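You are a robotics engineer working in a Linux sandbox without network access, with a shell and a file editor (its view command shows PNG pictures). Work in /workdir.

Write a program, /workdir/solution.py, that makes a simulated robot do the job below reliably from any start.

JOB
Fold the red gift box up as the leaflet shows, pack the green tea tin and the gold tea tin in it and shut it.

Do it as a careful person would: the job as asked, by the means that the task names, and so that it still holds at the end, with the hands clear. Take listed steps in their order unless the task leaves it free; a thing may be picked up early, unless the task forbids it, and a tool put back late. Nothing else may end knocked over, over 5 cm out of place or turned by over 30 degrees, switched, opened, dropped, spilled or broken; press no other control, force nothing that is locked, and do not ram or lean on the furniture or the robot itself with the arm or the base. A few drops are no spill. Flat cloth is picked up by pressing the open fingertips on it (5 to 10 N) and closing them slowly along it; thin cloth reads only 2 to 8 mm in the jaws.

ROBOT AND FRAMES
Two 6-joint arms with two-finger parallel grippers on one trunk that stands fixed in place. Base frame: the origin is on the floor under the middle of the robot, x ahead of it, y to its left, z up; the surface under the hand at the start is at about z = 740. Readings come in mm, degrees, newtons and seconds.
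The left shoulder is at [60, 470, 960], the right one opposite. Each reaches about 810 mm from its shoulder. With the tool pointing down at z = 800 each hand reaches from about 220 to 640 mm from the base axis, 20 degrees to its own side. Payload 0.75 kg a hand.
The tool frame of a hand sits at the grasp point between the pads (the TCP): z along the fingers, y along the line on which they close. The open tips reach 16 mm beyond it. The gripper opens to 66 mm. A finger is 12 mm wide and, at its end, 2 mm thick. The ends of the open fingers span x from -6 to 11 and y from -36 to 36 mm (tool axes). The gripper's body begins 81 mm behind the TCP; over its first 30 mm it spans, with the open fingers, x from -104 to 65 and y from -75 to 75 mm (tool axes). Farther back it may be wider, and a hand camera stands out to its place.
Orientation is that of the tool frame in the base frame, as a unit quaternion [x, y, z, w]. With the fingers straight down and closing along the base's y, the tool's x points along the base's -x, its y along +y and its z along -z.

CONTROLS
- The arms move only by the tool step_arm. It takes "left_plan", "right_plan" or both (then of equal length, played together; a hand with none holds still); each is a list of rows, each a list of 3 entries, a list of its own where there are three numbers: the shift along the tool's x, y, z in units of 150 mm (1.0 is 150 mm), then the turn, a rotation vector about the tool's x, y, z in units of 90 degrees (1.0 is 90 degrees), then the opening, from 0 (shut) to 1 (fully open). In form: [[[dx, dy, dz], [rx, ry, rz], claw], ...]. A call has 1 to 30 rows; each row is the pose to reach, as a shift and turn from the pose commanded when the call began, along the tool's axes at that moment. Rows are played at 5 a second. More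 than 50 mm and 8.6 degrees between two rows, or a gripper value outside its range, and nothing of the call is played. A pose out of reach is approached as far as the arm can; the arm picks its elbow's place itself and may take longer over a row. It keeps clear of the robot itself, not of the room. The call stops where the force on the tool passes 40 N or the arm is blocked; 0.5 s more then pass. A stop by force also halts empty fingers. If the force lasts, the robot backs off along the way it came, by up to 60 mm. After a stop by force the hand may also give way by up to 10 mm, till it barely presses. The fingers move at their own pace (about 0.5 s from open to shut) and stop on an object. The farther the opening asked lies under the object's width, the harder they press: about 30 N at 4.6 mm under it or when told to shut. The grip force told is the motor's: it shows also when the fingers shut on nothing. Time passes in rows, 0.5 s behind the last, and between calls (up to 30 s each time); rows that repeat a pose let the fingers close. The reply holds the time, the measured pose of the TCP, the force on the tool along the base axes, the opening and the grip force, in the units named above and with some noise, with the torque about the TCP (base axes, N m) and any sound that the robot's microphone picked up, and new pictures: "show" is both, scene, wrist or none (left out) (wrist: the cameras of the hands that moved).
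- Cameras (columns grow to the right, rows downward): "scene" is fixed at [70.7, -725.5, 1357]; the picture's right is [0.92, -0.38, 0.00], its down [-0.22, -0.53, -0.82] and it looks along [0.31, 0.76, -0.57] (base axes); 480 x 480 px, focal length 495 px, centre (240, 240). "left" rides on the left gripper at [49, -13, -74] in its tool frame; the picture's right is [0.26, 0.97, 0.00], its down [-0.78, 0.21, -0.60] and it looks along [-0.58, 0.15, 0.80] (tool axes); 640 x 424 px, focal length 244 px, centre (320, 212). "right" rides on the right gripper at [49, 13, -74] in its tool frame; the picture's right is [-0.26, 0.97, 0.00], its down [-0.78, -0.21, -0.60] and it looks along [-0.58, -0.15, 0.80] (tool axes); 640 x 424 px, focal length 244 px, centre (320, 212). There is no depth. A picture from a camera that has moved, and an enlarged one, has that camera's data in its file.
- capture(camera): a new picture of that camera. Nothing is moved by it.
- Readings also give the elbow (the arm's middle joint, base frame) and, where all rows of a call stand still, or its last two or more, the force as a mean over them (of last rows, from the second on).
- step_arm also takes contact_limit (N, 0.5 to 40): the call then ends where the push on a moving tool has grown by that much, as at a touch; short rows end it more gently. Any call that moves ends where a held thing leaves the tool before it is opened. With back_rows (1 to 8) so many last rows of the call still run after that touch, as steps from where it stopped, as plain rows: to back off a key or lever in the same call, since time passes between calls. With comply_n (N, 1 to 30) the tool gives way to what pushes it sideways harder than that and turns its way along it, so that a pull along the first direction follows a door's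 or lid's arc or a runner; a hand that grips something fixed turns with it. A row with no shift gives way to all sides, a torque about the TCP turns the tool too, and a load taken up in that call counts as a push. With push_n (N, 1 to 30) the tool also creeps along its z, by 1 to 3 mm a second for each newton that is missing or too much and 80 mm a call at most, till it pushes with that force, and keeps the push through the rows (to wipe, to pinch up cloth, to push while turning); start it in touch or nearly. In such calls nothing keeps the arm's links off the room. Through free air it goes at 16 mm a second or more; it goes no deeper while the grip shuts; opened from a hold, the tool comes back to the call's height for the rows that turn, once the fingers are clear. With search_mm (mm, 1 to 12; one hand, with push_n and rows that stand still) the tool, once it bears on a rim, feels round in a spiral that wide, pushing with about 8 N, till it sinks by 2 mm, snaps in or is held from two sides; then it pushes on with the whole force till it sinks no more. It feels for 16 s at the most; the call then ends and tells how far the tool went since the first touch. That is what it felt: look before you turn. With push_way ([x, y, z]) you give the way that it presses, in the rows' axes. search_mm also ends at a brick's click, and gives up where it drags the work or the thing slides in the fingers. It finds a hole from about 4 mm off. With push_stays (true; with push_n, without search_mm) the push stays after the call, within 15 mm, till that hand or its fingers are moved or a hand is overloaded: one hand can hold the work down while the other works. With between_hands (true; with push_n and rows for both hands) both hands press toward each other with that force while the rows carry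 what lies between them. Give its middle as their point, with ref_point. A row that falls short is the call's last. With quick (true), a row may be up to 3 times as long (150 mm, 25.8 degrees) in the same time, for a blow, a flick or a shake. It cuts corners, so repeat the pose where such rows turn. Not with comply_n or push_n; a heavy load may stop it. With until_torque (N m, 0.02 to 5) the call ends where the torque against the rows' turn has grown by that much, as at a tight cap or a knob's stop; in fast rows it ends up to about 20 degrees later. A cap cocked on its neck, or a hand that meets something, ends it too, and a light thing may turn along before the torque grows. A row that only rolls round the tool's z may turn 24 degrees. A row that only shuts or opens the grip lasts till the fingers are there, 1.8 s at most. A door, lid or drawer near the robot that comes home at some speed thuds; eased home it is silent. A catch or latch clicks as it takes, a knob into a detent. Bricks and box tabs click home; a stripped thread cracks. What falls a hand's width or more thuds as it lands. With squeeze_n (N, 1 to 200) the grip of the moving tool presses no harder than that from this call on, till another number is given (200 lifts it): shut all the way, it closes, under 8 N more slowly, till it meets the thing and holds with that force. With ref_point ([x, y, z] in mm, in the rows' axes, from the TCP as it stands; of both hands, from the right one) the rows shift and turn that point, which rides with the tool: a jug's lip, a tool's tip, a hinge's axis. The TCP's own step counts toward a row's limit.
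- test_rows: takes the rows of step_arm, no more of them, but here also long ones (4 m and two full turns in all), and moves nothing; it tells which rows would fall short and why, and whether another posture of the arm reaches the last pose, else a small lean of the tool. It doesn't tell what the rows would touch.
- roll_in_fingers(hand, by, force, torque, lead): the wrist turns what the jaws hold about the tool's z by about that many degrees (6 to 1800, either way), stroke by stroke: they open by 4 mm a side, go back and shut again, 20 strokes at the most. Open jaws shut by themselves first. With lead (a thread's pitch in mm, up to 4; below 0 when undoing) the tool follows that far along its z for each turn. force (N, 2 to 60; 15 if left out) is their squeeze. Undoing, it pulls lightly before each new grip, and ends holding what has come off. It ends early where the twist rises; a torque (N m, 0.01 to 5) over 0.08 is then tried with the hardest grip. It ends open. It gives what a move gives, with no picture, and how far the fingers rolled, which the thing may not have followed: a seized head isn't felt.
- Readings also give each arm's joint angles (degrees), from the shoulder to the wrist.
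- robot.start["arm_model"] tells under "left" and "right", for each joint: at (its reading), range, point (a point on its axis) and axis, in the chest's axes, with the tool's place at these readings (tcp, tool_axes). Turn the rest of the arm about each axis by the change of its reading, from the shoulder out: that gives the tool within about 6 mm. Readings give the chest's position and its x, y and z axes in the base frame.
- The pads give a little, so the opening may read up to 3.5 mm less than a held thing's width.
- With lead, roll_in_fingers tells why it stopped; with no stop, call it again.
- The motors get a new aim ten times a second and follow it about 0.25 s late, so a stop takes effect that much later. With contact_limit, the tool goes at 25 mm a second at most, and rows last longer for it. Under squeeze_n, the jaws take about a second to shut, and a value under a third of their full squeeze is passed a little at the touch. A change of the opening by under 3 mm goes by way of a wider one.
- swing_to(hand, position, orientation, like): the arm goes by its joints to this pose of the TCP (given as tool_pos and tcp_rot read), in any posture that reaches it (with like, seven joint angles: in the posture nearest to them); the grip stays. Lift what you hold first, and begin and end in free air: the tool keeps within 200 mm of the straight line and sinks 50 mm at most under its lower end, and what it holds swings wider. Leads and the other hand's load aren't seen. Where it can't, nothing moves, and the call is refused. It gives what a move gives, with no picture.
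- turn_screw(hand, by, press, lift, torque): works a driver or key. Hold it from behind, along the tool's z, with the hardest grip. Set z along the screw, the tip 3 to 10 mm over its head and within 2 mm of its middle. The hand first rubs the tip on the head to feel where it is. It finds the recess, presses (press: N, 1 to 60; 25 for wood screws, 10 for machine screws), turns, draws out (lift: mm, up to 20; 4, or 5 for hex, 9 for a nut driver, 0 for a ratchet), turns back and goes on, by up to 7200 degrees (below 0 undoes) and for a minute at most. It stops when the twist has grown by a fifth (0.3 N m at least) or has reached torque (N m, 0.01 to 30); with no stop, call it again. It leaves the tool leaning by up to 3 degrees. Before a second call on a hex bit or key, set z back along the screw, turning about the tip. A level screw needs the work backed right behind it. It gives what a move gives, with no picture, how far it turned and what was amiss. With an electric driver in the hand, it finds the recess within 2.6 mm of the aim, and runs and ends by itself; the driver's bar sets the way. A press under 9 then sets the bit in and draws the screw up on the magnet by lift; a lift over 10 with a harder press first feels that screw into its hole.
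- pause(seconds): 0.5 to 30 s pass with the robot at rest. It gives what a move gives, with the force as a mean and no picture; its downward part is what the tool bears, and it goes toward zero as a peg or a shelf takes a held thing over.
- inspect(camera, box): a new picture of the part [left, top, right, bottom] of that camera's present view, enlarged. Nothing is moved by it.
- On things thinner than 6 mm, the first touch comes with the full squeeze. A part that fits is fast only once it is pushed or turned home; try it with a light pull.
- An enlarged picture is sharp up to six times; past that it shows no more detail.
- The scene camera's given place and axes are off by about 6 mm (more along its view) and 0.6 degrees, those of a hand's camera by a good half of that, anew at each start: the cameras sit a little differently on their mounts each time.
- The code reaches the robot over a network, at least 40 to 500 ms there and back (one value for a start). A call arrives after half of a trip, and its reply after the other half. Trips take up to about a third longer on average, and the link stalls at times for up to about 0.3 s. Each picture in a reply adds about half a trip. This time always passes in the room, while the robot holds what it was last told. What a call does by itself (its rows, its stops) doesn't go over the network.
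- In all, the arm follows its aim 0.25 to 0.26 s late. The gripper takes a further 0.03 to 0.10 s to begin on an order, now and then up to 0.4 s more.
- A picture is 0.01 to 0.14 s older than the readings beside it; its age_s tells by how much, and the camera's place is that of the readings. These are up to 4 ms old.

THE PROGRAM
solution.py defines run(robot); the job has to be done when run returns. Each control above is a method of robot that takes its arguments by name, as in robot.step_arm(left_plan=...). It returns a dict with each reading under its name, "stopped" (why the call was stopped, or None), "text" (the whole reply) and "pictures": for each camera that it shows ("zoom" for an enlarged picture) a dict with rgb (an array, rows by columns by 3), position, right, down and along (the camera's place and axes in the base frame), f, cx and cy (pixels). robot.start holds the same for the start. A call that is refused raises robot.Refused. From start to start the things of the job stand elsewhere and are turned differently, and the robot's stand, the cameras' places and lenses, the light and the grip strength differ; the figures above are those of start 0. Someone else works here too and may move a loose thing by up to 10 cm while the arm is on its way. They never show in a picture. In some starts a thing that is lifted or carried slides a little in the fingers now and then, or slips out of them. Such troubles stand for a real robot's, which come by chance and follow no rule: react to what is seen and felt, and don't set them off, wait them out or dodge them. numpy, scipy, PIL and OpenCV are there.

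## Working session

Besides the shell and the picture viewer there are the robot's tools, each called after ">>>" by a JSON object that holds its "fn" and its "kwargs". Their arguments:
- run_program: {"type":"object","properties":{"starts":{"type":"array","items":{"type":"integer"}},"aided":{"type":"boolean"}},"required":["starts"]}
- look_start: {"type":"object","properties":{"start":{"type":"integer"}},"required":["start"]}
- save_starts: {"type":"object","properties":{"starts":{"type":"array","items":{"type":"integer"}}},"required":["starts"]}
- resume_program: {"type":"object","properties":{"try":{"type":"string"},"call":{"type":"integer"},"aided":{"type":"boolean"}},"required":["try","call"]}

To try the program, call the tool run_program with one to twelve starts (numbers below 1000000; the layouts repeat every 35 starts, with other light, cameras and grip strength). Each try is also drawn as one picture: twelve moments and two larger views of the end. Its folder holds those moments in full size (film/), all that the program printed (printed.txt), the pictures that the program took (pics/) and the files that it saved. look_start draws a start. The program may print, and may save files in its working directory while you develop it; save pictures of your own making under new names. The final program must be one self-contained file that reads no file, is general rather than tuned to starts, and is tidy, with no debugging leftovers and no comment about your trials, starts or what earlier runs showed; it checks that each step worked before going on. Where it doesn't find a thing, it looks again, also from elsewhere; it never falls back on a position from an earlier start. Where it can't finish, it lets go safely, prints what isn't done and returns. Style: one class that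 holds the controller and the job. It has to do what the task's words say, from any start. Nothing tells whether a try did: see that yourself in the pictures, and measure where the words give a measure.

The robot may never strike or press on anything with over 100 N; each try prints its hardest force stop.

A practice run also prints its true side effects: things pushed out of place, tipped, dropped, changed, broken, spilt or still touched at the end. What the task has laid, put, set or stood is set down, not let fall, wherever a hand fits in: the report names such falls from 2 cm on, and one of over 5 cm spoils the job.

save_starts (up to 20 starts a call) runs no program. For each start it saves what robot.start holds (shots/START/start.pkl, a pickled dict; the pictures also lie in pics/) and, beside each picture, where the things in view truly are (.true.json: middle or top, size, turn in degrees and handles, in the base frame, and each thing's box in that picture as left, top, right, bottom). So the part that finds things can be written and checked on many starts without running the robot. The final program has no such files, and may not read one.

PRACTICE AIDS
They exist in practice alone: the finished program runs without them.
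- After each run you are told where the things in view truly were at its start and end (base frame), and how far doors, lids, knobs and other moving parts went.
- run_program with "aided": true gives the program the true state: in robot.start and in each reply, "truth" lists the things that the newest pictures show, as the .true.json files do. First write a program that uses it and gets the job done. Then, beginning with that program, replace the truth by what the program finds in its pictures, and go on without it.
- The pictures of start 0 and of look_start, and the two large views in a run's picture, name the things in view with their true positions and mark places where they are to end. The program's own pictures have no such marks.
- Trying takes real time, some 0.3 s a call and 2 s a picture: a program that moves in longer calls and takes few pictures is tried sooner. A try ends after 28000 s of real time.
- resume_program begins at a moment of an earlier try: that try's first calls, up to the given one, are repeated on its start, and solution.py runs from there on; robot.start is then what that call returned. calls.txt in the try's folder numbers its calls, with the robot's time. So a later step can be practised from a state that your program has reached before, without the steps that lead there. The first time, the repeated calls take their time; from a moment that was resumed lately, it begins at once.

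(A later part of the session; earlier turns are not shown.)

```bash
cd /workdir; cat src/c_see.py
```

```text
    # ------------------------------------------------------------------ seeing the box

    def box_frames(self, state=None):
        """For each panel the rotation and shift from the flat blank (z = 0 in mid card) to the base frame."""
        state = self.state if state is None else state
        x, y, yaw = state[SLOT["box"]]
        frames = {"floor": (turn(yaw * UP), vec(x, y, TABLE + CARD / 2))}
        for name in CREASES:
            parent, pivot, axis, _ = PANELS[name]
            (axes, at), pivot, fold = frames[parent], vec(*pivot, 0), turn(state[SLOT[name]] * vec(*axis, 0))
            frames[name] = (axes @ fold, at + axes @ (pivot - fold @ pivot))
        return frames

    def on_box(self, x, y, z=0.0):
        """A point of the box frame in the base frame."""
        box = self.state[SLOT["box"]]
        return turn(box[2] * UP) @ vec(x, y, z) + vec(box[0], box[1], TABLE)

    def in_box(self, point):
        return turn(-self.state[SLOT["box"]][2] * UP) @ (point - self.on_box(0, 0))

    def along_box(self, x, y, z=0.0):
        return self.on_box(x, y, z) - self.on_box(0, 0)

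    def angle(self, name):
        return self.state[SLOT[name]]

    def expect(self, name, angle, spread):
        """Forgets what was known of a crease."""
        slot = SLOT[name]
        self.state[slot] = angle
        self.covariance[slot, :] = self.covariance[:, slot] = 0
        self.covariance[slot, slot] = spread ** 2

    @staticmethod
    def outline_samples():
        """Points along the panels' edges: panel numbers, places and directions."""
        rows = []
        for number, name in enumerate(NAMES):
            corners = np.array(PANELS[name][3], float)
            for a, b in zip(corners, np.roll(corners, -1, 0)):
                count = int(norm(b - a) / 4.5)
                rows += [(number, *(a + (b - a) * (k + 0.5) / count), 0, *unit(b - a), 0) for k in range(count)]
        rows = np.array(rows)
        return SimpleNamespace(panel=rows[:, 0].astype(int), at=rows[:, 1:4], along=rows[:, 4:7])

    @staticmethod
    def faces(camera, frames):
        """The frames of those faces of the panels that a camera sees; the card's cut edges are not red."""
        return [(axes, at + CARD / 2 * axes[:, 2] * np.sign((camera.at - at) @ axes[:, 2]))
                for axes, at in frames.values()]

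    def outline_points(self, camera, frames):
        axes, at = (np.array(part)[self.outline.panel] for part in zip(*self.faces(camera, frames)))
        return np.einsum("nij,nj->ni", axes, self.outline.at) + at, np.einsum("nij,nj->ni", axes, self.outline.along)

    def make_view(self, name, picture):
        rgb = cv2.GaussianBlur(picture["rgb"].astype(np.float32), (0, 0), 0.7)
        bright = rgb.max(2)
        red = (rgb[..., 0] - rgb[..., 1:].max(2)) / (bright + 12)
        view = SimpleNamespace(name=name, picture=picture, rgb=rgb, bright=bright, red=red, slack=np.zeros(6),
                               card=(red > 0.3).astype(np.float32) - ((red < 0.22) & (bright > 70)))
        if name in HANDS:
            view.q, view.width = self.arms[name].read_q.copy(), self.arms[name].width
        return view

    def take(self, name):
        reply = self.robot.capture(camera=name)
        self.note(reply)
        return self.make_view(name, reply["pictures"][name])

    def take_close(self, points):
        """An enlarged view of the scene camera's, of some points and what lies round them."""
        pixels, size = project(self.camera(self.scene), points)[0], vec(*self.scene.red.shape[::-1])
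        half = min(np.ptp(pixels, axis=0).max() / 2 + 25, size.min() / 2)
        middle = np.clip((pixels.min(0) + pixels.max(0)) / 2, half, size - half)
        reply = self.robot.inspect(camera="scene", box=[int(edge) for edge in (*(middle - half), *(middle + half))])
        return self.make_view("scene", reply["pictures"]["zoom"])

    def camera(self, view, state=None):
        """The camera of a view; slack is what this one picture's place differs by from the model's."""
        own, picture = (self.state if state is None else state)[SLOT[view.name]], view.picture
        if view.name in HANDS:
            tool_at, tool_axes = self.forward(self.arms[view.name], view.q + own[:6])[:2]
            flip = SIDE_OF[view.name]
            at = tool_at + tool_axes @ (CAMERA_AT * [1, flip, 1] + own[6:9])
            axes = tool_axes @ turn(own[9:]) @ (CAMERA_AXES * np.outer([1, flip, 1], [flip, 1, 1]))
        else:
            at = picture["position"] + own[:3]
            axes = turn(own[3:]) @ np.array([picture["right"], picture["down"], picture["along"]]).T
        return SimpleNamespace(at=at + view.slack[:3], axes=turn(view.slack[3:]) @ axes, f=picture["f"],
                               centre=vec(picture["cx"], picture["cy"]) - 0.5)

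    def silhouette(self, camera, frames, shape, scale):
        """The box's mask, at a multiple of the picture's size."""
        mask = np.zeros((scale * shape[0], scale * shape[1]), np.uint8)
        for name, (axes, at) in zip(frames, self.faces(camera, frames)):
            corners = np.array(PANELS[name][3]) @ axes[:, :2].T + at
            depth, kept = (corners - camera.at) @ camera.axes[:, 2] - 8, []
            for k in range(len(corners)):
                if depth[k - 1] * depth[k] < 0:
                    kept.append(corners[k] + (corners[k - 1] - corners[k]) * depth[k] / (depth[k] - depth[k - 1]))
                if depth[k] > 0:
                    kept.append(corners[k])
            if len(kept) > 2:
                pixels = scale * (project(camera, np.array(kept))[0] + 0.5) - 0.5
                cv2.fillPoly(mask, [np.round(8 * pixels).astype(np.int32)], 1, shift=3)
        return mask

    def match_outline(self, view, camera, frames, reach):
        """Samples on the box's silhouette, the edges found near them in the picture, and their normals."""
        points, along = self.outline_points(camera, frames)
        pixels, depth = project(camera, points)
        tangent = project(camera, points + along)[0] - pixels
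        normal = tangent[:, ::-1] * [1, -1] / (np.linalg.norm(tangent, axis=1)[:, None] + 1e-9)
        size = np.array(view.red.shape[::-1])
        mask = self.silhouette(camera, frames, view.red.shape, 2)

        def covered(distance):
            spot = np.clip(np.round(2 * (pixels + normal * distance) + 0.5).astype(int), 0, 2 * size - 1)
            return mask[spot[:, 1], spot[:, 0]] > 0

        ahead, behind = (covered(s) | covered(2.5 * s) | covered(4 * s) for s in (1, -1))
        seen = (depth > 20) & np.all((pixels > 3) & (pixels < size - 4), axis=1)
        chosen = np.flatnonzero(seen & ((~ahead & covered(-1)) | (~behind & covered(1))))
        normal[ahead] *= -1
        if not len(chosen):
            return chosen, np.zeros((0, 2)), np.zeros((0, 2))
        steps = np.arange(-reach - 3, reach + 3.01, 0.5)
        ray = pixels[chosen, None] + normal[chosen, None] * steps[:, None]
        red, bright = sample(view.red, ray), sample(view.bright, ray)
        level = 0.45 * (red[:, :-10] + red[:, 10:])
        edge = ((red[:, :-10] > 0.36) & (red[:, 10:] < 0.25) & (bright[:, 10:] > 0.55 * bright[:, :-10])
                & (red[:, 4:-6] >= level) & (red[:, 5:-5] < level))
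        found = edge.any(1)
        rows, k = np.flatnonzero(found), np.where(edge, np.abs(steps[5:-5]), 1e9).argmin(1)[found]
        before, after = red[rows, k + 4], red[rows, k + 5]
        distance = steps[k + 4] + 0.5 * (before - level[rows, k]) / (before - after)
        chosen = chosen[found]
        return chosen, pixels[chosen] + normal[chosen] * distance[:, None], normal[chosen]

    def linearise(self, view, state, frames, reach):
        """Pixel misses of a view and their derivatives by the state and by the view's slack."""
        camera = self.camera(view, state)
        chosen, edges, normal = self.match_outline(view, camera, frames, reach)
        points = self.outline_points(camera, frames)[0][chosen]
        pixels, depth = project(camera, points)
        local = np.c_[normal * camera.f, -np.sum(normal * (pixels - camera.centre), 1)] / depth[:, None]
        by_point = local @ camera.axes.T
        by_camera = -np.c_[by_point, np.radians(np.cross(points - camera.at, by_point))]
        by_state = np.zeros((len(chosen), STATE_SIZE))
        for slot in range(STATE_SIZE)[SLOT[view.name]]:
            moved = self.camera(view, state + 0.01 * (np.arange(STATE_SIZE) == slot))
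            by_state[:, slot] = by_camera @ np.r_[moved.at - camera.at, turn_of(moved.axes @ camera.axes.T)] / 0.01
        by_state[:, SLOT["box"]] = np.c_[by_point[:, :2],
                                         np.radians(np.cross(points - frames["floor"][1], by_point)[:, 2])]
        for number, name in enumerate(NAMES):
            own = self.outline.panel[chosen] == number
            while name != "floor" and own.any():
                (parent, pivot, axis, _), (axes, at) = PANELS[name], frames[name]
                lever = np.cross(points[own] - axes @ vec(*pivot, 0) - at, by_point[own])
                by_state[own, SLOT[name]] = np.radians(lever @ axes @ vec(*axis, 0))
                name = parent
        return np.sum((pixels - edges) * normal, 1), by_state, by_camera

    def fit(self, views, reaches, guess=None):
        """Refines the state by the box's outline in some views; gives the new state and its covariance."""
        state = (self.state if guess is None else guess).copy()
        size = STATE_SIZE + 6 * len(views)
        prior = np.zeros((size, size))
        prior[:STATE_SIZE, :STATE_SIZE] = np.linalg.inv(self.covariance)
        slack = [[1.2] * 3 + [0.25] * 3 if view.name in HANDS else [0.3] * 3 + [0.02] * 3 for view in views]
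        prior[STATE_SIZE:, STATE_SIZE:] = np.diag(np.ravel(slack) ** -2.0)
        for view in views:
            view.slack = np.zeros(6)
        for reach in reaches:
            frames, misses, slopes = self.box_frames(state), [], []
            for k, view in enumerate(views):
                miss, by_state, by_slack = self.linearise(view, state, frames, reach)
                slope = np.zeros((len(miss), size))
                slope[:, :STATE_SIZE], slope[:, STATE_SIZE + 6 * k:STATE_SIZE + 6 * k + 6] = by_state, by_slack
                misses.append(miss)
                slopes.append(slope)
            miss, slope, step = np.concatenate(misses), np.vstack(slopes), np.zeros(size)
            strayed = np.concatenate([state - self.state] + [view.slack for view in views])
            for _ in range(4):
                weight = 1 / (1 + ((miss + slope @ step) / (reach / 3)) ** 2) / (1 + reach / 3) ** 2
                information = prior + slope.T @ (slope * weight[:, None])
                step = -np.linalg.solve(information, prior @ strayed + slope.T @ (weight * miss))
            state += step[:STATE_SIZE]
            for k, view in enumerate(views):
                view.slack = view.slack + step[STATE_SIZE + 6 * k:][:6]
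        return state, np.linalg.inv(information)[:STATE_SIZE, :STATE_SIZE]

    def agreement(self, views, state):
        """How many more red pixels than other ones the box covers; the dark robot does not count."""
        frames = self.box_frames(state)
        return sum(float(np.sum(view.card * self.silhouette(self.camera(view, state), frames, view.red.shape, 1)))
                   for view in views)

    def update(self, views, tries=1, reaches=(16, 12, 8, 5, 3, 3)):
        """Takes views into the estimate, from the best of several first guesses."""
        random, results = np.random.default_rng(0), []
        for guess in [self.state, *random.multivariate_normal(self.state, self.covariance, tries - 1)]:
            state, covariance = self.fit(views, reaches, guess)
            results.append((self.agreement(views, state), state, covariance))
        _, self.state, self.covariance = max(results, key=lambda result: result[0])

    def look(self, *hands, shift=3.0, scan=(), earlier=None):
        """Finds the box anew. The creases in scan may stand far from what is expected, or as in an earlier state."""
        self.covariance[SLOT["box"], SLOT["box"]] += np.diag(np.square([shift, shift, shift / 2]))
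        views = [self.take(hand) for hand in hands]
        views.append(self.take_close(self.outline_points(self.camera(self.scene), self.box_frames())[0]))
        slots = np.r_[SLOT["box"], [SLOT[name] for name in scan]].astype(int)
        steps, expected, reaches = vec(4, 4, 1.5, *[5] * len(scan)), self.state.copy(), (12, 8, 5, 3, 3)

        def score(state):
            return self.agreement(views, state) - 25 * np.abs((state - expected)[slots] / steps).sum()

        def placed(values):
            state = expected.copy()
            state[slots] = values
            return state

        def rating(values):
            possible = all(-60 < angle < STOPS.get(name, 125) for name, angle in zip(scan, values[3:]))
            return score(placed(values)) if possible else -np.inf

        guesses = [expected[slots]] + [earlier[slots] for _ in scan[:1] if earlier is not None]
        ways = np.diag(steps)
        opposed = [ways[k + 3] - ways[k + 4] for k, name in enumerate(scan[1:]) if PANELS[name][0] == scan[k]]
        found = max((climb(rating, guess, np.vstack([ways, *opposed])) for guess in guesses), key=rating)
        moved = np.abs(found - expected[slots]) > 1.5 * steps
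        best = self.fit(views, reaches)
        if moved.any():
            to_beat = score(best[0])
            self.state[slots[moved]] = found[moved]
            self.covariance[slots[moved], slots[moved]] += (2 * steps[moved]) ** 2
            other = self.fit(views, reaches)
            best = other if score(other[0]) > to_beat else best
        self.state, self.covariance = best
        return views

    def glance(self, hand, scan=()):
        """A look in the middle of a step, which cannot go on if the box has been moved."""
        before = self.state[SLOT["box"]].copy()
        self.look(hand, shift=1.5, scan=scan)
        if np.any(np.abs(self.state[SLOT["box"]] - before) > [15, 15, 6]):
            raise Failure("the box is not where it was")

    def calibrate_mount(self, view):
        """Finds how a hand's camera sits, from the edges of the open fingers' tips."""
        slots = np.arange(STATE_SIZE)[SLOT[view.name]][6:]
        at, axes = self.forward(self.arms[view.name], view.q + self.offsets(view.name))[:2]
        points, along = [], []
        for side in (1, -1):
            for a, b in np.array(FINGER_EDGES):
                for part in np.linspace(0.2, 0.8, 8):
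                    points.append(at + axes @ ((a + part * (b - a) + [0, view.width / 2, 0]) * [1, side, 1]))
                    along.append(axes @ (unit(b - a) * [1, side, 1]))
        points, along, light = np.array(points), np.array(along), np.log(view.bright + 10)

        def seen_with(mount):
            state = self.state.copy()
            state[slots] = mount
            return project(self.camera(view, state), points)[0], project(self.camera(view, state), points + along)[0]

        mount = self.state[slots].copy()
        pixels, ahead = seen_with(mount)
        normal = (ahead - pixels)[:, ::-1] * [1, -1] / np.linalg.norm(ahead - pixels, axis=1)[:, None]
        shifts = np.mgrid[-36:37, -36:37].reshape(2, -1).T
        edges = np.zeros_like(pixels)
        for half in (slice(0, 24), slice(24, 48)):
            normal[half] *= np.sign(np.sum(normal[half] * (pixels[half] - pixels[half].mean(0)), 1))[:, None]
            spots = pixels[half] + shifts[:, None]
            contrast = sample(light, spots + 2.5 * normal[half]) - sample(light, spots - 2.5 * normal[half])
            edges[half] = spots[np.nansum(np.minimum(contrast, 0.7), 1).argmax()]
        steps = np.arange(-5, 5.01, 0.25)
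        rise = np.diff(sample(view.bright, edges[:, None] + normal[:, None] * steps[:, None]))
        rise = np.maximum(rise - 0.5 * rise.max(1, keepdims=True), 0) + 1e-9
        edges += normal * (rise @ (steps[1:] - 0.125) / rise.sum(1))[:, None]
        prior = np.linalg.inv(self.covariance[np.ix_(slots, slots)])
        for scale in (10, 3, 1, 1):
            misses = np.array([np.sum((seen_with(mount + 0.01 * nudge)[0] - edges) * normal, 1)
                               for nudge in np.eye(7, 6, -1)])
            miss, slope = misses[0], (misses[1:] - misses[0]).T / 0.01
            weight = 0.25 / (1 + (miss / scale) ** 2)
            information = prior + slope.T @ (slope * weight[:, None])
            mount -= np.linalg.solve(information, prior @ (mount - self.state[slots]) + slope.T @ (weight * miss))
        if np.mean(np.abs(miss) < 1.2) < 0.75:
            return False
        self.state[slots], self.covariance[np.ix_(slots, slots)] = mount, np.linalg.inv(information)
        return True

    def find_shape(self, views, evidence, outlines, height, yaws):
        """Where some flat outlines best cover what the views' evidence shows at a height: score, x, y and yaw."""
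        cell, total, weight = 6.0, 0, 0
        xs, ys = np.meshgrid(np.arange(60, 860, cell), np.arange(-700, 700, cell))
        for view, image in zip(views, evidence):
            camera = self.camera(view)
            pixels, depth = project(camera, np.stack([xs, ys, 0 * xs + TABLE + height], -1))
            steep = (depth > 0) & (np.hypot(xs - camera.at[0], ys - camera.at[1]) < 2.8 * (camera.at[2] - TABLE))
            seen = np.nan_to_num(sample(image, pixels)) * steep * (1.0 if view.name == "scene" else 0.6)
            total, weight = total + seen, weight + np.abs(seen)
        ground, best = np.pad(total / np.maximum(weight, 0.6), 60).astype(np.float32), (-1e9,)
        for yaw in yaws:
            shape = np.zeros((121, 121), np.float32)
            for corners in outlines:
                spots = np.array(corners) @ turn(yaw * UP)[:2, :2].T / cell + 60
                cv2.fillPoly(shape, [np.round(spots * 8).astype(np.int32)], 1, shift=3)
            _, score, _, (column, row) = cv2.minMaxLoc(cv2.matchTemplate(ground, shape, cv2.TM_CCORR))
            best = max(best, (score / shape.sum(), xs[row, column], ys[row, column], yaw))
        return best[0], vec(*best[1:])

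    def on_map(self, view, image):
        """An image of a view, laid out on the map of the table."""
        pixels, depth = project(self.camera(view), MAP)
        return sample(image.astype(np.float32), np.where(depth[..., None] > 0, pixels, -9))

    def table_colour(self, views):
        """The logarithm of the table's colour, as the views of one camera show it round the blank."""
        middle = (np.abs(MAP[..., 0] - 445) < 65) & (np.abs(MAP[..., 1]) < 360)
        colours = [self.on_map(view, view.rgb)[middle & (self.on_map(view, (view.bright > 80) & (view.red < 0.2)) == 1)]
                   for view in views]
        return np.log(np.median(np.vstack(colours), 0) + 8)

    def free_table(self, views):
        """The map of where any view shows the table's colour, the blank or a tin."""
        free = False
        for view in views:
            camera, (red, _, blue) = self.camera(view), (np.log(view.rgb + 8) - self.table[view.name]).transpose(2, 0, 1)
            shown = self.silhouette(camera, self.box_frames(), red.shape, 1)
            shown |= (view.bright > 80) & (view.red < 0.2) & (red - blue > -0.13)
            free |= self.on_map(view, shown) > 0.5
        for place in self.tins.values():
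            free |= self.footprint(place, 10)
        return cv2.morphologyEx(free.astype(np.uint8), cv2.MORPH_CLOSE, KERNEL) > 0

    @staticmethod
    def footprint(place, margin):
        """The map of what a tin covers, with a margin."""
        own = (MAP - vec(*place[:2], TABLE)) @ turn(place[2] * UP)
        return np.all(np.abs(own[..., :2]) < np.max(TIN_OUTLINE, 0) + margin, -1)

    # ------------------------------------------------------------------ seeing the tins

    def tin_evidence(self, view, colour):
        """1 where a view shows a tin's colour, below 0 on table and card, 0 on the robot and on what is in the box."""
        red, green, blue = (np.log(view.rgb + 8) - self.table[view.name]).transpose(2, 0, 1)
        yellow, warm, card = green - blue, red - green, view.red > 0.3
        tint = np.min([-warm - 0.2, yellow + 0.25] if colour == "green" else
                      [yellow - 0.03, 0.7 * (warm + yellow - 0.08), warm + 0.1, 0.55 - warm], 0)
        frames = self.box_frames()
        boxed, printed = (self.silhouette(self.camera(view), part, card.shape, 1) > 0
                          for part in (frames, {"lid": frames["lid"]}))
        tint -= np.maximum(60 - view.bright, 0) / 150 + printed
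        unknown = (view.bright < 70) | (yellow < -0.1) & (view.red < 0.15) | boxed
        return np.clip(tint / 0.12, np.where(card, -0.25, np.where(unknown, 0, -1)), 1).astype(np.float32)

    @staticmethod
    def tin_corners(place, floor=0.0, margin=0.0):
        corners = [(x, y, z) for x, y in TIN_OUTLINE + margin * np.sign(TIN_OUTLINE) for z in (0, TIN_HEIGHT)]
        return corners @ turn(place[2] * UP).T + vec(*place[:2], TABLE + floor)

    def find_tin(self, colour, views):
        """The x, y and yaw of a tin that lies flat, from the first view that shows most of it, or None.

        Its label and the glare on it lack its colour, so the hull of the coloured patches stands for it.
        """
        for view in views:
            evidence, camera = self.tin_evidence(view, colour), self.camera(view)
            search = partial(self.find_shape, [view], outlines=[TIN_OUTLINE], height=TIN_HEIGHT - 4,
                             yaws=range(0, 180, 10))
            for _ in range(3):
                share, place = search([np.where(evidence == 1, 1, np.clip(evidence, -0.25, 0))])
                core, near = (hull_mask(project(camera, self.tin_corners(place, 0, margin))[0], evidence.shape)
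                              for margin in (0, 30))
                tinted = cv2.morphologyEx(near * (evidence > 0.33), cv2.MORPH_OPEN, KERNEL)
                count, patches = cv2.connectedComponents(tinted)
                own = np.bincount(patches[core > 0], minlength=count) > 0.4 * np.bincount(patches.ravel())
                pixels = np.argwhere(own[patches] * tinted)[:, ::-1]
                if share < 0.08 or not len(pixels):
                    break
                evidence[cv2.erode(hull_mask(pixels, evidence.shape), KERNEL) > 0] = 1
                share, place = search([evidence])
                if share > 0.5:
                    sums, floor = np.pad(evidence, 1).cumsum(1), CARD * self.in_tray(place)
                    return climb(lambda place: enclosed(sums, project(camera, self.tin_corners(place, floor))[0] + 1),
                                 place, np.eye(3) / 4)
                evidence[near > 0] = 0
        return None

    def in_tray(self, place):
        return bool(np.all(np.abs(self.in_box(vec(*place[:2], TABLE))[:2]) < 80))
```

```bash
cd /workdir; cat t/dev.py; cat t/all.py; cat t/w.py; ls runs/064_start15; wc -l runs/064_start15/out.txt
```

```text
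# ---- development aids
import sys, pickle, base64, zlib, time, traceback, builtins
np.set_printoptions(precision=1, suppress=True, linewidth=200)
NAME={'right side':'side+','left side':'side-','right front ear':'front ear+','left front ear':'front ear-','right back ear':'back ear+','left back ear':'back ear-','front wall':'front','wall top':'top','inner wall':'inner','back wall':'back','lid':'lid','right lid wing':'wing+','left lid wing':'wing-','lid flap':'flap'}
SHORT={n:''.join(w[0] for w in n.split())+n[-1] if n[-1] in '+-' else n for n in CREASES}
OVERRIDE=False
def truth_of(r):
    T={x['name'].replace('red gift box ',''):x for x in r.get('truth') or []};b=T.get('red gift box')
    return (b['centre'][:2]+[b['yaw'],b['tilt']] if b else None),{NAME[k]:v['now'] for k,v in T.items() if k in NAME},T
def pack_view(v):
    p=dict(v.picture);p['rgb']=cv2.imencode('.png',p['rgb'])[1]
    return dict(name=v.name,picture=p,q=getattr(v,'q',None),width=getattr(v,'width',None),n=getattr(v,'n',0))
def unpack_view(j,d):
    p=dict(d['picture']);p['rgb']=cv2.imdecode(p['rgb'],1);v=j.make_view(d['name'],p);v.q,v.width,v.n=d['q'],d['width'],d['n'];return v
class Spy:
    def __init__(s,robot,n=0):
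        s.r=robot;s.start=robot.start;s.n=n;s.Refused=robot.Refused;s.job=None;s.out=open('out.txt','w');s.log=open('log.pkl','wb');s.truth={};s.last={};s.clock=0
    def p(s,*a): builtins.print(f'[{s.n}]',*a,file=s.out,flush=True)
    def keep(s,*a): pickle.dump((s.n,*a),s.log);s.log.flush()
    def __getattr__(s,name):
        def f(**k):
            try: r=getattr(s.r,name)(**k)
            except s.Refused as e: s.p('  > REFUSED',str(e)[:200]);raise
            s.n+=1;s.last=r;s.clock=r.get('clock',s.clock)
            for l in r['text'].split('\n'):
                if name in('step_arm','pause') and not l.startswith(('stops so far','left_','right_','chest','clock','left joints','right joints','truth')): s.p('  >',l[:220])
            if name=='step_arm':
                for h in HANDS:
                    F=norm(r.get(h+'_contact_force',[0,0,0]))
                    if F>29: s.p('  FORCE',h,round(F),sys._getframe(1).f_back.f_back.f_code.co_name,sys._getframe(4).f_code.co_name)
            if r.get('truth') and r.get('pictures'): s.truth.update({x['name']:x for x in r['truth']})
            return r
        return f
    def snap(s,tag=''):
        s.keep('snap',pickle.dumps({k:v for k,v in s.job.__dict__.items() if k not in('robot','outline','scene')}),pack_view(s.job.scene));s.p('SNAP',tag,f't={s.clock:.0f}')
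def print(*a,**k):
    if SPY: SPY[0].p('PRINT',*a)
    builtins.print(*a,**k)
SPY=[]
def angles(a): return ' '.join(f'{SHORT[n]}={a[n]:.0f}' for n in CREASES if n in a and abs(a[n])>1.5)
def est(j): j.robot.p('   E',j.state[SLOT['box']],angles({n:j.angle(n) for n in CREASES}))
def judge(j,override=True):
    """compares the estimate with the truth seen since truth was cleared"""
    b,a,T=truth_of({'truth':list(j.robot.truth.values())})
    if not a: est(j);return
    d=j.state[SLOT['box']]-b[:3] if b else np.zeros(3);d[2]=wrap(d[2]);bad=[]
    j.robot.p('   T',b,angles(a),'| err',d,angles({n:j.angle(n)-v for n,v in a.items() if abs(j.angle(n)-v)>3}))
    if norm(d[:2])>10 or abs(d[2])>2.5:
        bad.append('box')
        if OVERRIDE and override: j.state[SLOT['box']]-=d
    for n,v in a.items():
        if abs(j.angle(n)-v)>12:
            bad.append(n)
            if OVERRIDE and override: j.expect(n,v,3)
    if bad: j.robot.p('   VISION MISS',bad)
def wrap_dev():
    G=GiftBoxJob;look,find_tin,achieve,take,take_close,survey=G.look,G.find_tin,G.achieve,G.take,G.take_close,G.survey
    def w_take(j,n): v=take(j,n);v.n=j.robot.n;j.robot.keep('view',pack_view(v),j.robot.last.get('truth'));return v
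    def w_close(j,P): v=take_close(j,P);v.n=j.robot.n;j.robot.keep('view',pack_view(v),j.robot.last.get('truth'));return v
    def w_look(j,*h,**k):
        before=(j.state.copy(),j.covariance.copy());j.robot.truth={};t=time.process_time();V=look(j,*h,**k)
        j.robot.keep('look',before,h,k,[v.n for v in V],list(j.robot.truth.values()),j.state.copy());judge(j);return V
    def w_tin(j,c,V):
        f=find_tin(j,c,V);t=j.robot.truth.get(c+' tea tin');j.robot.keep('tin',c,[v.n for v in V],j.state.copy(),t,f)
        if t:
            tp=vec(*t['centre'][:2],t['yaw']);d=None if f is None else vec(*(f-tp)[:2],wrap(2*(f-tp)[2])/2)
            j.robot.p('   TIN',c,t['centre'],t['yaw'],t['tilt'],'err',d,'' if d is not None and norm(d[:2])<11 and abs(d[2])<5 else 'TIN MISS')
        else: j.robot.p('   TIN',c,f)
        return f
    def w_achieve(j,what,action,done,*a,**k):
        def act(attempt):
            j.robot.snap(f'{what} #{attempt}');action(attempt)
        return achieve(j,what,act,done,*a,**k)
    def w_survey(j):
        survey(j);judge(j);j.robot.p('   offsets',*[j.offsets(h) for h in HANDS],'table end',j.place_at(0,200)[0]+200)
    pry=G.pry
    def w_pry(j,hand,cr,edge,*a):
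        n=j.robot.n;pry(j,hand,cr,edge,*a)
        if j.robot.n-n>14: j.robot.p('PRY repeated',edge,j.robot.n-n)
    G.pry=w_pry
    G.look,G.find_tin,G.achieve,G.take,G.take_close,G.survey=w_look,w_tin,w_achieve,w_take,w_close,w_survey
def where(j,h,ref=TIP,tag=''):
    at,ax=j.aim(h);j.robot.p(tag,h,'box',j.in_box(j.point(h,ref)),'aim',j.in_box(at+ax@ref),'q',j.arms[h].read_q.round(0),'w',j.arms[h].width)
def begin(robot):
    wrap_dev();spy=Spy(robot,RESUME[0] if RESUME else 0);SPY.append(spy);j=GiftBoxJob.__new__(GiftBoxJob)
    if RESUME:
        j.__dict__.update(pickle.loads(zlib.decompress(base64.b64decode(RESUME[1]))));j.robot=spy;j.outline=j.outline_samples()
        p=dict(RESUME[2]);p['rgb']=np.zeros((480,480,3),'u1');j.scene=j.make_view('scene',p)
    else:
        j.__init__(spy);spy.keep('start',robot.start)
    spy.job=j;return j
def run(robot):
    j=begin(robot)
    try: experiment(j)
    except Exception: j.robot.p(traceback.format_exc()[-900:])
    j.robot.snap('end');j.robot.p('cpu',time.process_time())
def cheat(j,cam='left'):
    j.robot.truth={};v=j.take(cam);judge(j,False);return v
def miss(j,h,tip):
    at,ax=j.aim(h);return j.point(h,tip)-at-ax@tip
def rep(j,h,tip,tag):
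    if 'DRY' in globals(): return
    o=HANDS[1-HANDS.index(h)];R=turn(-j.state[SLOT['box']][2]*UP)
    j.robot.p(tag,'tip',j.in_box(j.point(h,tip)),'miss',R@miss(j,h,tip),'other',R@miss(j,o,TIP),'F',R@np.array(j.robot.last.get(h+'_contact_force',[0,0,0])),'w',j.arms[h].width)
def experiment(j): j.run()
# w.py RUN COLS WIDTH [12l 13s | l | all | 10-20]
import sys,pickle,glob,cv2;sys.path.insert(0,'t');from mont import mont;from logs import records
ims=[];A=sys.argv[4:];R=[tuple(map(int,a.split('-'))) for a in A if '-' in a]
for r in records(sys.argv[1]):
    if r[1]!='view': continue
    n,c=r[0],r[2]['name']
    if {f'{n}{c[0]}',str(n),'all',c[0]}&set(A) or any(a<=n<=b for a,b in R):
        im=cv2.imdecode(r[2]['picture']['rgb'],1);cv2.putText(im,f'{n}{c[0]}',(3,22),0,.8,(0,255,255),2);ims.append(im)
mont(ims,int(sys.argv[2]),w=int(sys.argv[3]) or None)
calls.txt
film
film.png
log.pkl
out.txt
pics
printed.txt
solution.py
52 runs/064_start15/out.txt
```

```bash
cd /workdir; cut -c1-230 runs/064_start15/out.txt | tail -32; echo; cut -c1-230 runs/064_start26/out.txt | tail -22
```

```text
[83]    T [405.0, 46.0, 180.0, 0] s+=92 s-=92 fe+=-30 fe-=-28 | err [ 1.6 -1.8 -0.5] 
[83] SNAP fold the front ears in #0 t=218
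[97]    T [405.0, 46.0, 180.0, 0] s+=85 s-=86 fe+=92 fe-=92 | err [ 1.3 -1.6 -0.4] 
[97] SNAP fold the back ears in #0 t=277
[111]    T [405.0, 46.0, 180.0, 0] s+=86 s-=85 fe+=92 fe-=92 | err [ 1.5 -1.5 -0.5] 
[111] SNAP stand the sides upright #0 t=337
[121]    T [406.0, 48.0, 180.0, 0] s+=92 s-=92 fe+=92 fe-=92 | err [ 1.6 -1.2 -0.4] 
[121] SNAP roll the front wall #0 t=368
[126]    T [406.0, 49.0, 180.0, 0] s+=92 s-=92 fe+=92 fe-=92 be+=92 be-=92 | err [ 2.5 -1.8 -0.6] 
[131]    T [406.0, 49.0, 180.0, 0] s+=92 s-=92 fe+=92 fe-=92 be+=92 be-=92 top=9 inner=6 | err [ 2.9 -1.4 -0.6] top=-5 inner=4
[135]   > stopped in row 27 (left hand): the held thing left the tool; the commanded pose is now the measured one
[135] PRINT Could not roll the front wall at this try: a move was stopped.
[140]    T [406.0, 36.0, 180.0, 0] s+=91 s-=91 fe+=90 fe-=89 front=49 top=53 inner=20 | err [ 1.8 -1.9 -0.7] fe-=3 top=-48 inner=52
[140]    VISION MISS ['inner', 'top']
[140] SNAP roll the front wall #1 t=421
[146]   > stopped in row 16 (left hand): the force on the tool passed its limit at 46 N (the readings are from after the stop); the commanded pose is now the measured one
[146] PRINT Could not roll the front wall at this try: a move was stopped.
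[151]    T [406.0, 29.0, 180.0, 0] s+=91 s-=91 fe+=92 fe-=92 front=46 top=53 inner=20 | err [ 2.3 -1.5 -0.7] top=-47 inner=52
[151]    VISION MISS ['inner', 'top']
[151] SNAP roll the front wall #2 t=456
[157]   > stopped in row 15 (left hand): the force on the tool passed its limit at 40 N (the readings are from after the stop); the commanded pose is now the measured one
[157] PRINT Could not roll the front wall at this try: a move was stopped.
[162]    T [407.0, 18.0, 179.0, 0] s+=91 s-=91 fe+=92 fe-=92 front=48 top=53 inner=20 | err [ 2.4 -1.4 -0. ] top=-47 inner=51
[162]    VISION MISS ['inner', 'top']
[162] SNAP roll the front wall #2 t=492
[168]   > stopped in row 16 (left hand): the force on the tool passed its limit at 40 N (the readings are from after the stop); the commanded pose is now the measured one
[168] PRINT Could not roll the front wall at this try: a move was stopped.
[173]    T [406.0, 11.0, 179.0, 0] s+=91 s-=91 fe+=92 fe-=92 front=49 top=53 inner=20 | err [ 2.9 -1.4 -0.7] top=-46 inner=51
[173]    VISION MISS ['inner', 'top']
[173] PRINT Giving up: could not roll the front wall. Not done: fold the tray, fold the lid, pack the tins, shut the box.
[174] SNAP end t=532
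[174] cpu 46.54384877

[291] PRINT Could not shut the lid at this try: a move was stopped.
[296]    T [399.0, 49.0, -168.0, 0] s+=90 s-=91 fe+=90 fe-=90 be-=90 front=90 top=94 inner=86 lid=78 w+=98 w-=99 flap=90 | err [-2.4 -1.   0.9] be-=5 top=-15 inner=13 lid=-3 flap=-17
[296]    VISION MISS ['flap', 'top', 'inner']
[296] SNAP press the lid home #0 t=768
[298]   > stopped in row 13 (left hand): the force on the tool passed its limit at 40 N (the readings are from after the stop); the commanded pose is now the measured one
[298] PRINT Could not press the lid home at this try: a move was stopped.
[303]    T [392.0, 99.0, -157.0, 0] s+=90 s-=91 fe+=90 fe-=90 be-=90 front=90 top=95 inner=84 lid=78 w+=98 w-=99 flap=90 | err [-2.8 -2.1  0.7] be-=5 top=-16 inner=15 lid=-3 flap=-17
[303]    VISION MISS ['flap', 'top', 'inner']
[303] SNAP press the lid home #1 t=784
[305]   > stopped in row 12 (left hand): the force on the tool passed its limit at 40 N (the readings are from after the stop); the commanded pose is now the measured one
[305] PRINT Could not press the lid home at this try: a move was stopped.
[310]    T [380.0, 147.0, -150.0, 0] s+=90 s-=91 fe+=90 fe-=90 be-=90 front=90 top=95 inner=84 lid=44 w+=98 w-=99 flap=60 | err [-2.9 -2.5  0.6] be-=4 top=-16 inner=15 lid=13 flap=14
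[310]    VISION MISS ['top', 'inner', 'flap', 'lid']
[310] SNAP press the lid home #2 t=800
[318]    T [381.0, 147.0, -150.0, 0] s+=90 s-=91 fe+=90 fe-=90 be+=89 front=90 top=95 inner=84 lid=44 w+=98 w-=99 flap=60 | err [-3.5 -2.   0.6] be+=4 top=-16 inner=15 lid=9 flap=28
[318]    VISION MISS ['top', 'inner', 'flap']
[318] SNAP press the lid home #2 t=827
[326]    T [381.0, 147.0, -150.0, 0] s+=90 s-=91 fe+=90 fe-=90 be+=89 front=90 top=95 inner=84 lid=44 w+=98 w-=98 flap=60 | err [-3.3 -2.   0.6] be+=3 top=-16 inner=15 lid=10 flap=28
[326]    VISION MISS ['top', 'inner', 'flap']
[326] PRINT Giving up: could not press the lid home. Not done: shut the box.
[327] SNAP end t=858
[327] cpu 63.843061724
```

```bash
cd /workdir; cut -c1-230 runs/064_start28/out.txt | tail -42; echo; cut -c1-230 runs/064_start17/out.txt | tail -36
```

```text
[237]    T [406.0, 133.0, -180.0, 0] s+=91 s-=91 fe+=90 fe-=90 front=90 top=81 inner=98 back=41 lid=26 w+=99 w-=100 flap=60 | err [-1.  -1.3  0.5] 
[237] SNAP move the box #0 t=673
[245]    T [402.0, 3.0, 180.0, 0] s+=91 s-=91 fe+=90 fe-=90 front=90 top=82 inner=98 back=39 lid=25 w+=99 w-=100 flap=60 | err [-1.3 -2.3 -0.6] 
[245] SNAP pack the green tin #0 t=693
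[247]    TIN green [577.0, 379.0, 750.0] 116.0 0 err [-2.5  2.5  0.2] 
[249]    TIN green [577.0, 379.0, 750.0] 116.0 0 err [-1.   5.   1.8] 
[262]    T [409.0, 3.0, 179.0, 0] s+=91 s-=91 fe+=90 fe-=90 be+=91 front=90 top=82 inner=98 lid=25 w+=99 w-=100 flap=60 | err [-0.9 -0.9 -0.2] be+=4
[262]    TIN green [438.0, 3.0, 753.0] -1.0 0 err [-0.8 -3.8  0.8] 
[267]    T [409.0, 3.0, 179.0, 0] s+=91 s-=91 fe+=90 fe-=90 front=90 top=82 inner=98 back=39 lid=25 w+=99 w-=100 flap=60 | err [-1.  -1.7 -0.5] 
[267] SNAP pack the gold tin #0 t=747
[269]    TIN gold [546.0, -317.0, 750.0] 106.0 0 err [-1.5  1.   1. ] 
[271]    TIN gold [546.0, -317.0, 750.0] 106.0 0 err [-2.  1.  0.] 
[277]   > stopped in row 1 (right hand): the held thing left the tool; the commanded pose is now the measured one
[277] PRINT Could not pack the gold tin at this try: a move was stopped.
[283]    T [409.0, 3.0, 179.0, 0] s+=91 s-=91 fe+=90 fe-=90 front=90 top=82 inner=98 back=39 lid=25 w+=99 w-=100 flap=60 | err [-1.1 -2.  -0.5] 
[283] SNAP pack the gold tin #1 t=787
[285]    TIN gold [379.0, -12.0, 753.0] -177.0 0 err None TIN MISS
[287]    TIN gold [379.0, -12.0, 753.0] -177.0 0 err None TIN MISS
[290]    TIN gold [379.0, -12.0, 753.0] -177.0 0 err None TIN MISS
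[293]    TIN gold [379.0, -12.0, 753.0] -177.0 0 err None TIN MISS
[296]    TIN gold [379.0, -12.0, 753.0] -177.0 0 err None TIN MISS
[299]    TIN gold [379.0, -12.0, 753.0] -177.0 0 err [  41.8 -620.   -55.5] TIN MISS
[303]    TIN gold [379.0, -12.0, 753.0] -177.0 0 err None TIN MISS
[305]    TIN gold [379.0, -12.0, 753.0] -177.0 0 err None TIN MISS
[308]    TIN gold [379.0, -12.0, 753.0] -177.0 0 err None TIN MISS
[311]    TIN gold [379.0, -12.0, 753.0] -177.0 0 err None TIN MISS
[314]    TIN gold [379.0, -12.0, 753.0] -177.0 0 err None TIN MISS
[317]    TIN gold [379.0, -12.0, 753.0] -177.0 0 err None TIN MISS
[320]    TIN gold [379.0, -12.0, 753.0] -177.0 0 err None TIN MISS
[320] PRINT Could not pack the gold tin at this try: the gold tin cannot be found.
[325]    T [409.0, 3.0, 179.0, 0] s+=91 s-=91 fe+=90 fe-=90 front=90 top=82 inner=98 back=39 lid=25 w+=99 w-=100 flap=60 | err [-1.  -1.8 -0.5] 
[325] SNAP pack the gold tin #2 t=865
[326]   > stopped in row 18 (right hand): the force on the tool passed its limit at 52 N (the readings are from after the stop); the commanded pose is now the measured one
[326] PRINT Could not pack the gold tin at this try: a move was stopped.
[331]    T [409.0, 3.0, 179.0, 0] s+=91 s-=91 fe+=90 fe-=90 front=90 top=82 inner=98 back=39 lid=25 w+=99 w-=100 flap=60 | err [-0.9 -1.7 -0.5] 
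[331] SNAP pack the gold tin #2 t=879
[332]   > stopped in row 17 (right hand): the force on the tool passed its limit at 52 N (the readings are from after the stop); the commanded pose is now the measured one
[332] PRINT Could not pack the gold tin at this try: a move was stopped.
[337]    T [409.0, 3.0, 179.0, 0] s+=91 s-=91 fe+=90 fe-=90 front=90 top=82 inner=98 back=39 lid=25 w+=99 w-=100 flap=60 | err [-0.9 -1.5 -0.4] 
[337] PRINT Giving up: could not pack the gold tin. Not done: pack the tins, shut the box.
[338] SNAP end t=898
[338] cpu 62.338583893

[153]    T [404.0, 133.0, -179.0, 0] s+=91 s-=91 fe+=90 fe-=90 front=90 top=80 inner=99 w-=100 | err [ 0.  -1.1 -0.7] 
[153] SNAP fold a wing up #0 t=485
[158]    T [405.0, 131.0, -179.0, 0] s+=91 s-=91 be+=94 be-=92 front=90 top=80 inner=99 w-=100 | err [-0.5 -0.8 -0.7] be+=-4
[163]    T [404.0, 131.0, -179.0, 0] s+=91 s-=91 be+=93 be-=92 front=90 top=80 inner=99 w+=10 w-=100 | err [-0.4 -1.5 -0.3] be+=-4 w+=-3
[172]    T [407.0, 132.0, -179.0, 0] s+=91 s-=91 fe+=90 fe-=90 front=90 top=80 inner=99 w+=100 w-=100 | err [-0.2 -1.6 -0.4] 
[172] SNAP fold the flap up #0 t=537
[177]    T [408.0, 130.0, -179.0, 0] s+=91 s-=91 be+=93 be-=92 front=90 top=80 inner=99 w+=100 w-=100 | err [-0.2 -0.6 -0.4] be+=-4
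[182]    T [408.0, 130.0, -179.0, 0] s+=91 s-=91 be+=93 be-=92 front=90 top=80 inner=99 w+=100 w-=100 flap=15 | err [ 0.  -0.8 -0.4] be+=-4
[189]    T [408.0, 130.0, -179.0, 0] s+=91 s-=91 fe+=90 fe-=90 front=90 top=80 inner=99 w+=100 w-=100 flap=61 | err [ 0.  -1.2 -0.4] 
[189] SNAP raise the back wall #0 t=585
[197]    T [409.0, 130.0, -179.0, 0] s+=91 s-=91 fe+=90 fe-=90 be+=93 be-=92 front=90 top=80 inner=99 lid=21 flap=61 | err [-0.4 -1.1 -0. ] be+=-4
[208]    T [409.0, 130.0, -179.0, 0] s+=91 s-=91 fe+=90 fe-=90 front=90 top=80 inner=99 back=40 lid=25 w+=100 w-=100 flap=61 | err [-0.6 -0.8  0.2] 
[208] SNAP move the box #0 t=659
[216]    T [405.0, 4.0, -180.0, 0] s+=91 s-=91 fe+=90 fe-=90 front=90 top=81 inner=98 back=39 lid=24 w+=100 w-=100 flap=61 | err [-1.4 -2.1 -0.5] 
[216] SNAP pack the green tin #0 t=681
[218]    TIN green [358.0, 330.0, 750.0] 93.0 0 err [-3. -1.  0.] 
[220]    TIN green [358.0, 330.0, 750.0] 93.0 0 err [0.5 1.5 3. ] 
[233]    T [412.0, 5.0, 178.0, 0] s+=91 s-=91 fe+=90 fe-=90 be+=93 front=90 top=81 inner=98 lid=24 w+=100 w-=100 flap=61 | err [-0.7 -1.6  0.3] be+=-3
[233]    TIN green [441.0, 4.0, 753.0] -3.0 0 err [-0.5 -4.5 -0.2] 
[238]    T [412.0, 5.0, 178.0, 0] s+=91 s-=91 fe+=90 fe-=90 front=90 top=81 inner=98 back=39 lid=24 w+=100 w-=100 flap=61 | err [-0.9 -1.4 -0. ] 
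[238] SNAP move the box #0 t=741
[246]    T [407.0, 2.0, -179.0, 0] s+=91 s-=90 fe+=90 fe-=90 front=90 top=81 inner=98 back=38 lid=24 w+=100 w-=100 flap=61 | err [-0.6 -2.3 -0.9] 
[246] SNAP pack the gold tin #0 t=760
[248]    TIN gold [437.0, -423.0, 750.0] -29.0 0 err [-1.5  0.   0.2] 
[250]    TIN gold [437.0, -423.0, 750.0] -29.0 0 err [ 0.5  3.  -0.5] 
[264]    T [404.0, 2.0, -179.0, 0] s+=90 s-=90 fe+=90 fe-=90 be-=92 front=90 top=81 inner=98 lid=24 w+=100 w-=100 flap=61 | err [ 0.2 -2.  -0.6] 
[264]    TIN gold [374.0, -7.0, 753.0] 0.0 0 err [-0.8 -4.5 -0.2] 
[264]    TIN green [449.0, 4.0, 753.0] 1.0 0 err [ 0.5 -4.2  0.5] 
[269]    T [404.0, 2.0, -179.0, 0] s+=90 s-=90 fe+=90 fe-=90 front=90 top=81 inner=98 back=38 lid=24 w+=100 w-=100 flap=61 | err [-0.3 -1.8 -0.9] 
[269] SNAP pack the green tin #0 t=830
[272]    TIN green [449.0, 4.0, 753.0] 1.0 0 err [-0.8 -3.   0.8] 
[274]    TIN green [451.0, 4.0, 753.0] 1.0 0 err [-1.  -2.5 -0.2] 
[276] PRINT Could not pack the green tin at this try: a finger has landed on the green tin.
[277] PRINT Giving up: the left arm does not reach. Not done: pack the tins, shut the box.
[278] SNAP end t=854
[278] cpu 48.440957425
```

```bash
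cd /workdir; cut -c1-230 runs/064_start26/out.txt | tail -36 | head -16; sed -n 283,300p runs/064_start26/calls.txt | cut -c1-200; ls runs/064_start26/film; grep -n "left the tool" runs/0[56]*/out.txt | cut -c1-140
```

```text
[247]    T [405.0, 1.0, 180.0, 0] s+=91 s-=91 fe+=90 fe-=90 front=90 top=82 inner=97 lid=24 w+=98 w-=99 flap=59 | err [-1.5 -2.5 -0.2] 
[247] SNAP pack the gold tin #0 t=651
[249]    TIN gold [578.0, -324.0, 750.0] 162.0 0 err [1.  0.2 0. ] 
[254]    TIN gold [524.0, -275.0, 750.0] 158.0 0 err [0. 1. 1.] 
[256]    TIN gold [524.0, -275.0, 750.0] 158.0 0 err [0.2 0.  0.5] 
[258]    TIN gold [524.0, -275.0, 750.0] 158.0 0 err [-0.2  1.   1. ] 
[260]    TIN gold [524.0, -275.0, 750.0] 158.0 0 err [-1.  -1.   0.8] 
[274]    T [403.0, 0.0, 180.0, 0] s+=89 s-=91 fe+=90 fe-=90 be-=91 front=90 top=82 inner=97 lid=24 w+=98 w-=99 flap=59 | err [-0.8 -2.   0.2] be-=3
[274]    TIN gold [371.0, -1.0, 753.0] 179.0 0 err [-2.2 -4.8  0.5] 
[274]    TIN green [437.0, -6.0, 753.0] -177.0 0 err [-0.8 -5.   0.2] 
[279]    T [403.0, 0.0, 180.0, 0] s+=89 s-=91 fe+=90 fe-=90 front=90 top=82 inner=97 lid=24 w+=98 w-=99 flap=59 | err [-1.1 -1.7 -0.1] 
[279] SNAP shut the lid #0 t=725
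[287]    T [404.0, -1.0, 180.0, 0] s+=89 s-=91 be+=91 be-=91 front=90 top=82 inner=97 back=90 lid=56 w+=98 w-=99 flap=59 | err [-1.6 -1.7 -0. ] be-=3
[291]   > stopped in row 13 (left hand): the force on the tool passed its limit at 40 N (the readings are from after the stop); the commanded pose is now the measured one
[291] PRINT Could not shut the lid at this try: a move was stopped.
[296]    T [399.0, 49.0, -168.0, 0] s+=90 s-=91 fe+=90 fe-=90 be-=90 front=90 top=94 inner=86 lid=78 w+=98 w-=99 flap=90 | err [-2.4 -1.   0.9] be-=5 top=-15 inner=13 lid=-3 flap=-17
283 736.0 s step_arm
284 742.8 s step_arm
285 746.6 s step_arm
286 746.8 s capture
287 747.0 s inspect
288 754.1 s step_arm
289 755.5 s step_arm
290 758.0 s step_arm
291 761.1 s step_arm
292 763.3 s step_arm
293 767.6 s step_arm
294 767.7 s capture
295 768.0 s capture
296 768.2 s inspect
297 775.7 s step_arm
298 778.7 s step_arm
299 780.6 s step_arm
300 784.5 s step_arm
00_0s.png
01_29s.png
02_58s.png
03_106s.png
04_152s.png
05_202s.png
06_259s.png
07_326s.png
08_406s.png
09_573s.png
10_708s.png
11_858s.png
runs/059_start20/out.txt:71:[282]   > stopped in row 12 (left hand): the held thing left the tool; the commanded pose is now the measured on
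runs/063_start11/out.txt:62:[275]   > stopped in row 16 (right hand): the held thing left the tool; the commanded pose is now the measured o
runs/064_start15/out.txt:31:[135]   > stopped in row 27 (left hand): the held thing left the tool; the commanded pose is now the measured on
runs/064_start28/out.txt:63:[277]   > stopped in row 1 (right hand): the held thing left the tool; the commanded pose is now the measured on
```

```bash
cd /workdir; python3 t/w.py 064_start26 3 520 284-296
```

```text
(no output)
```

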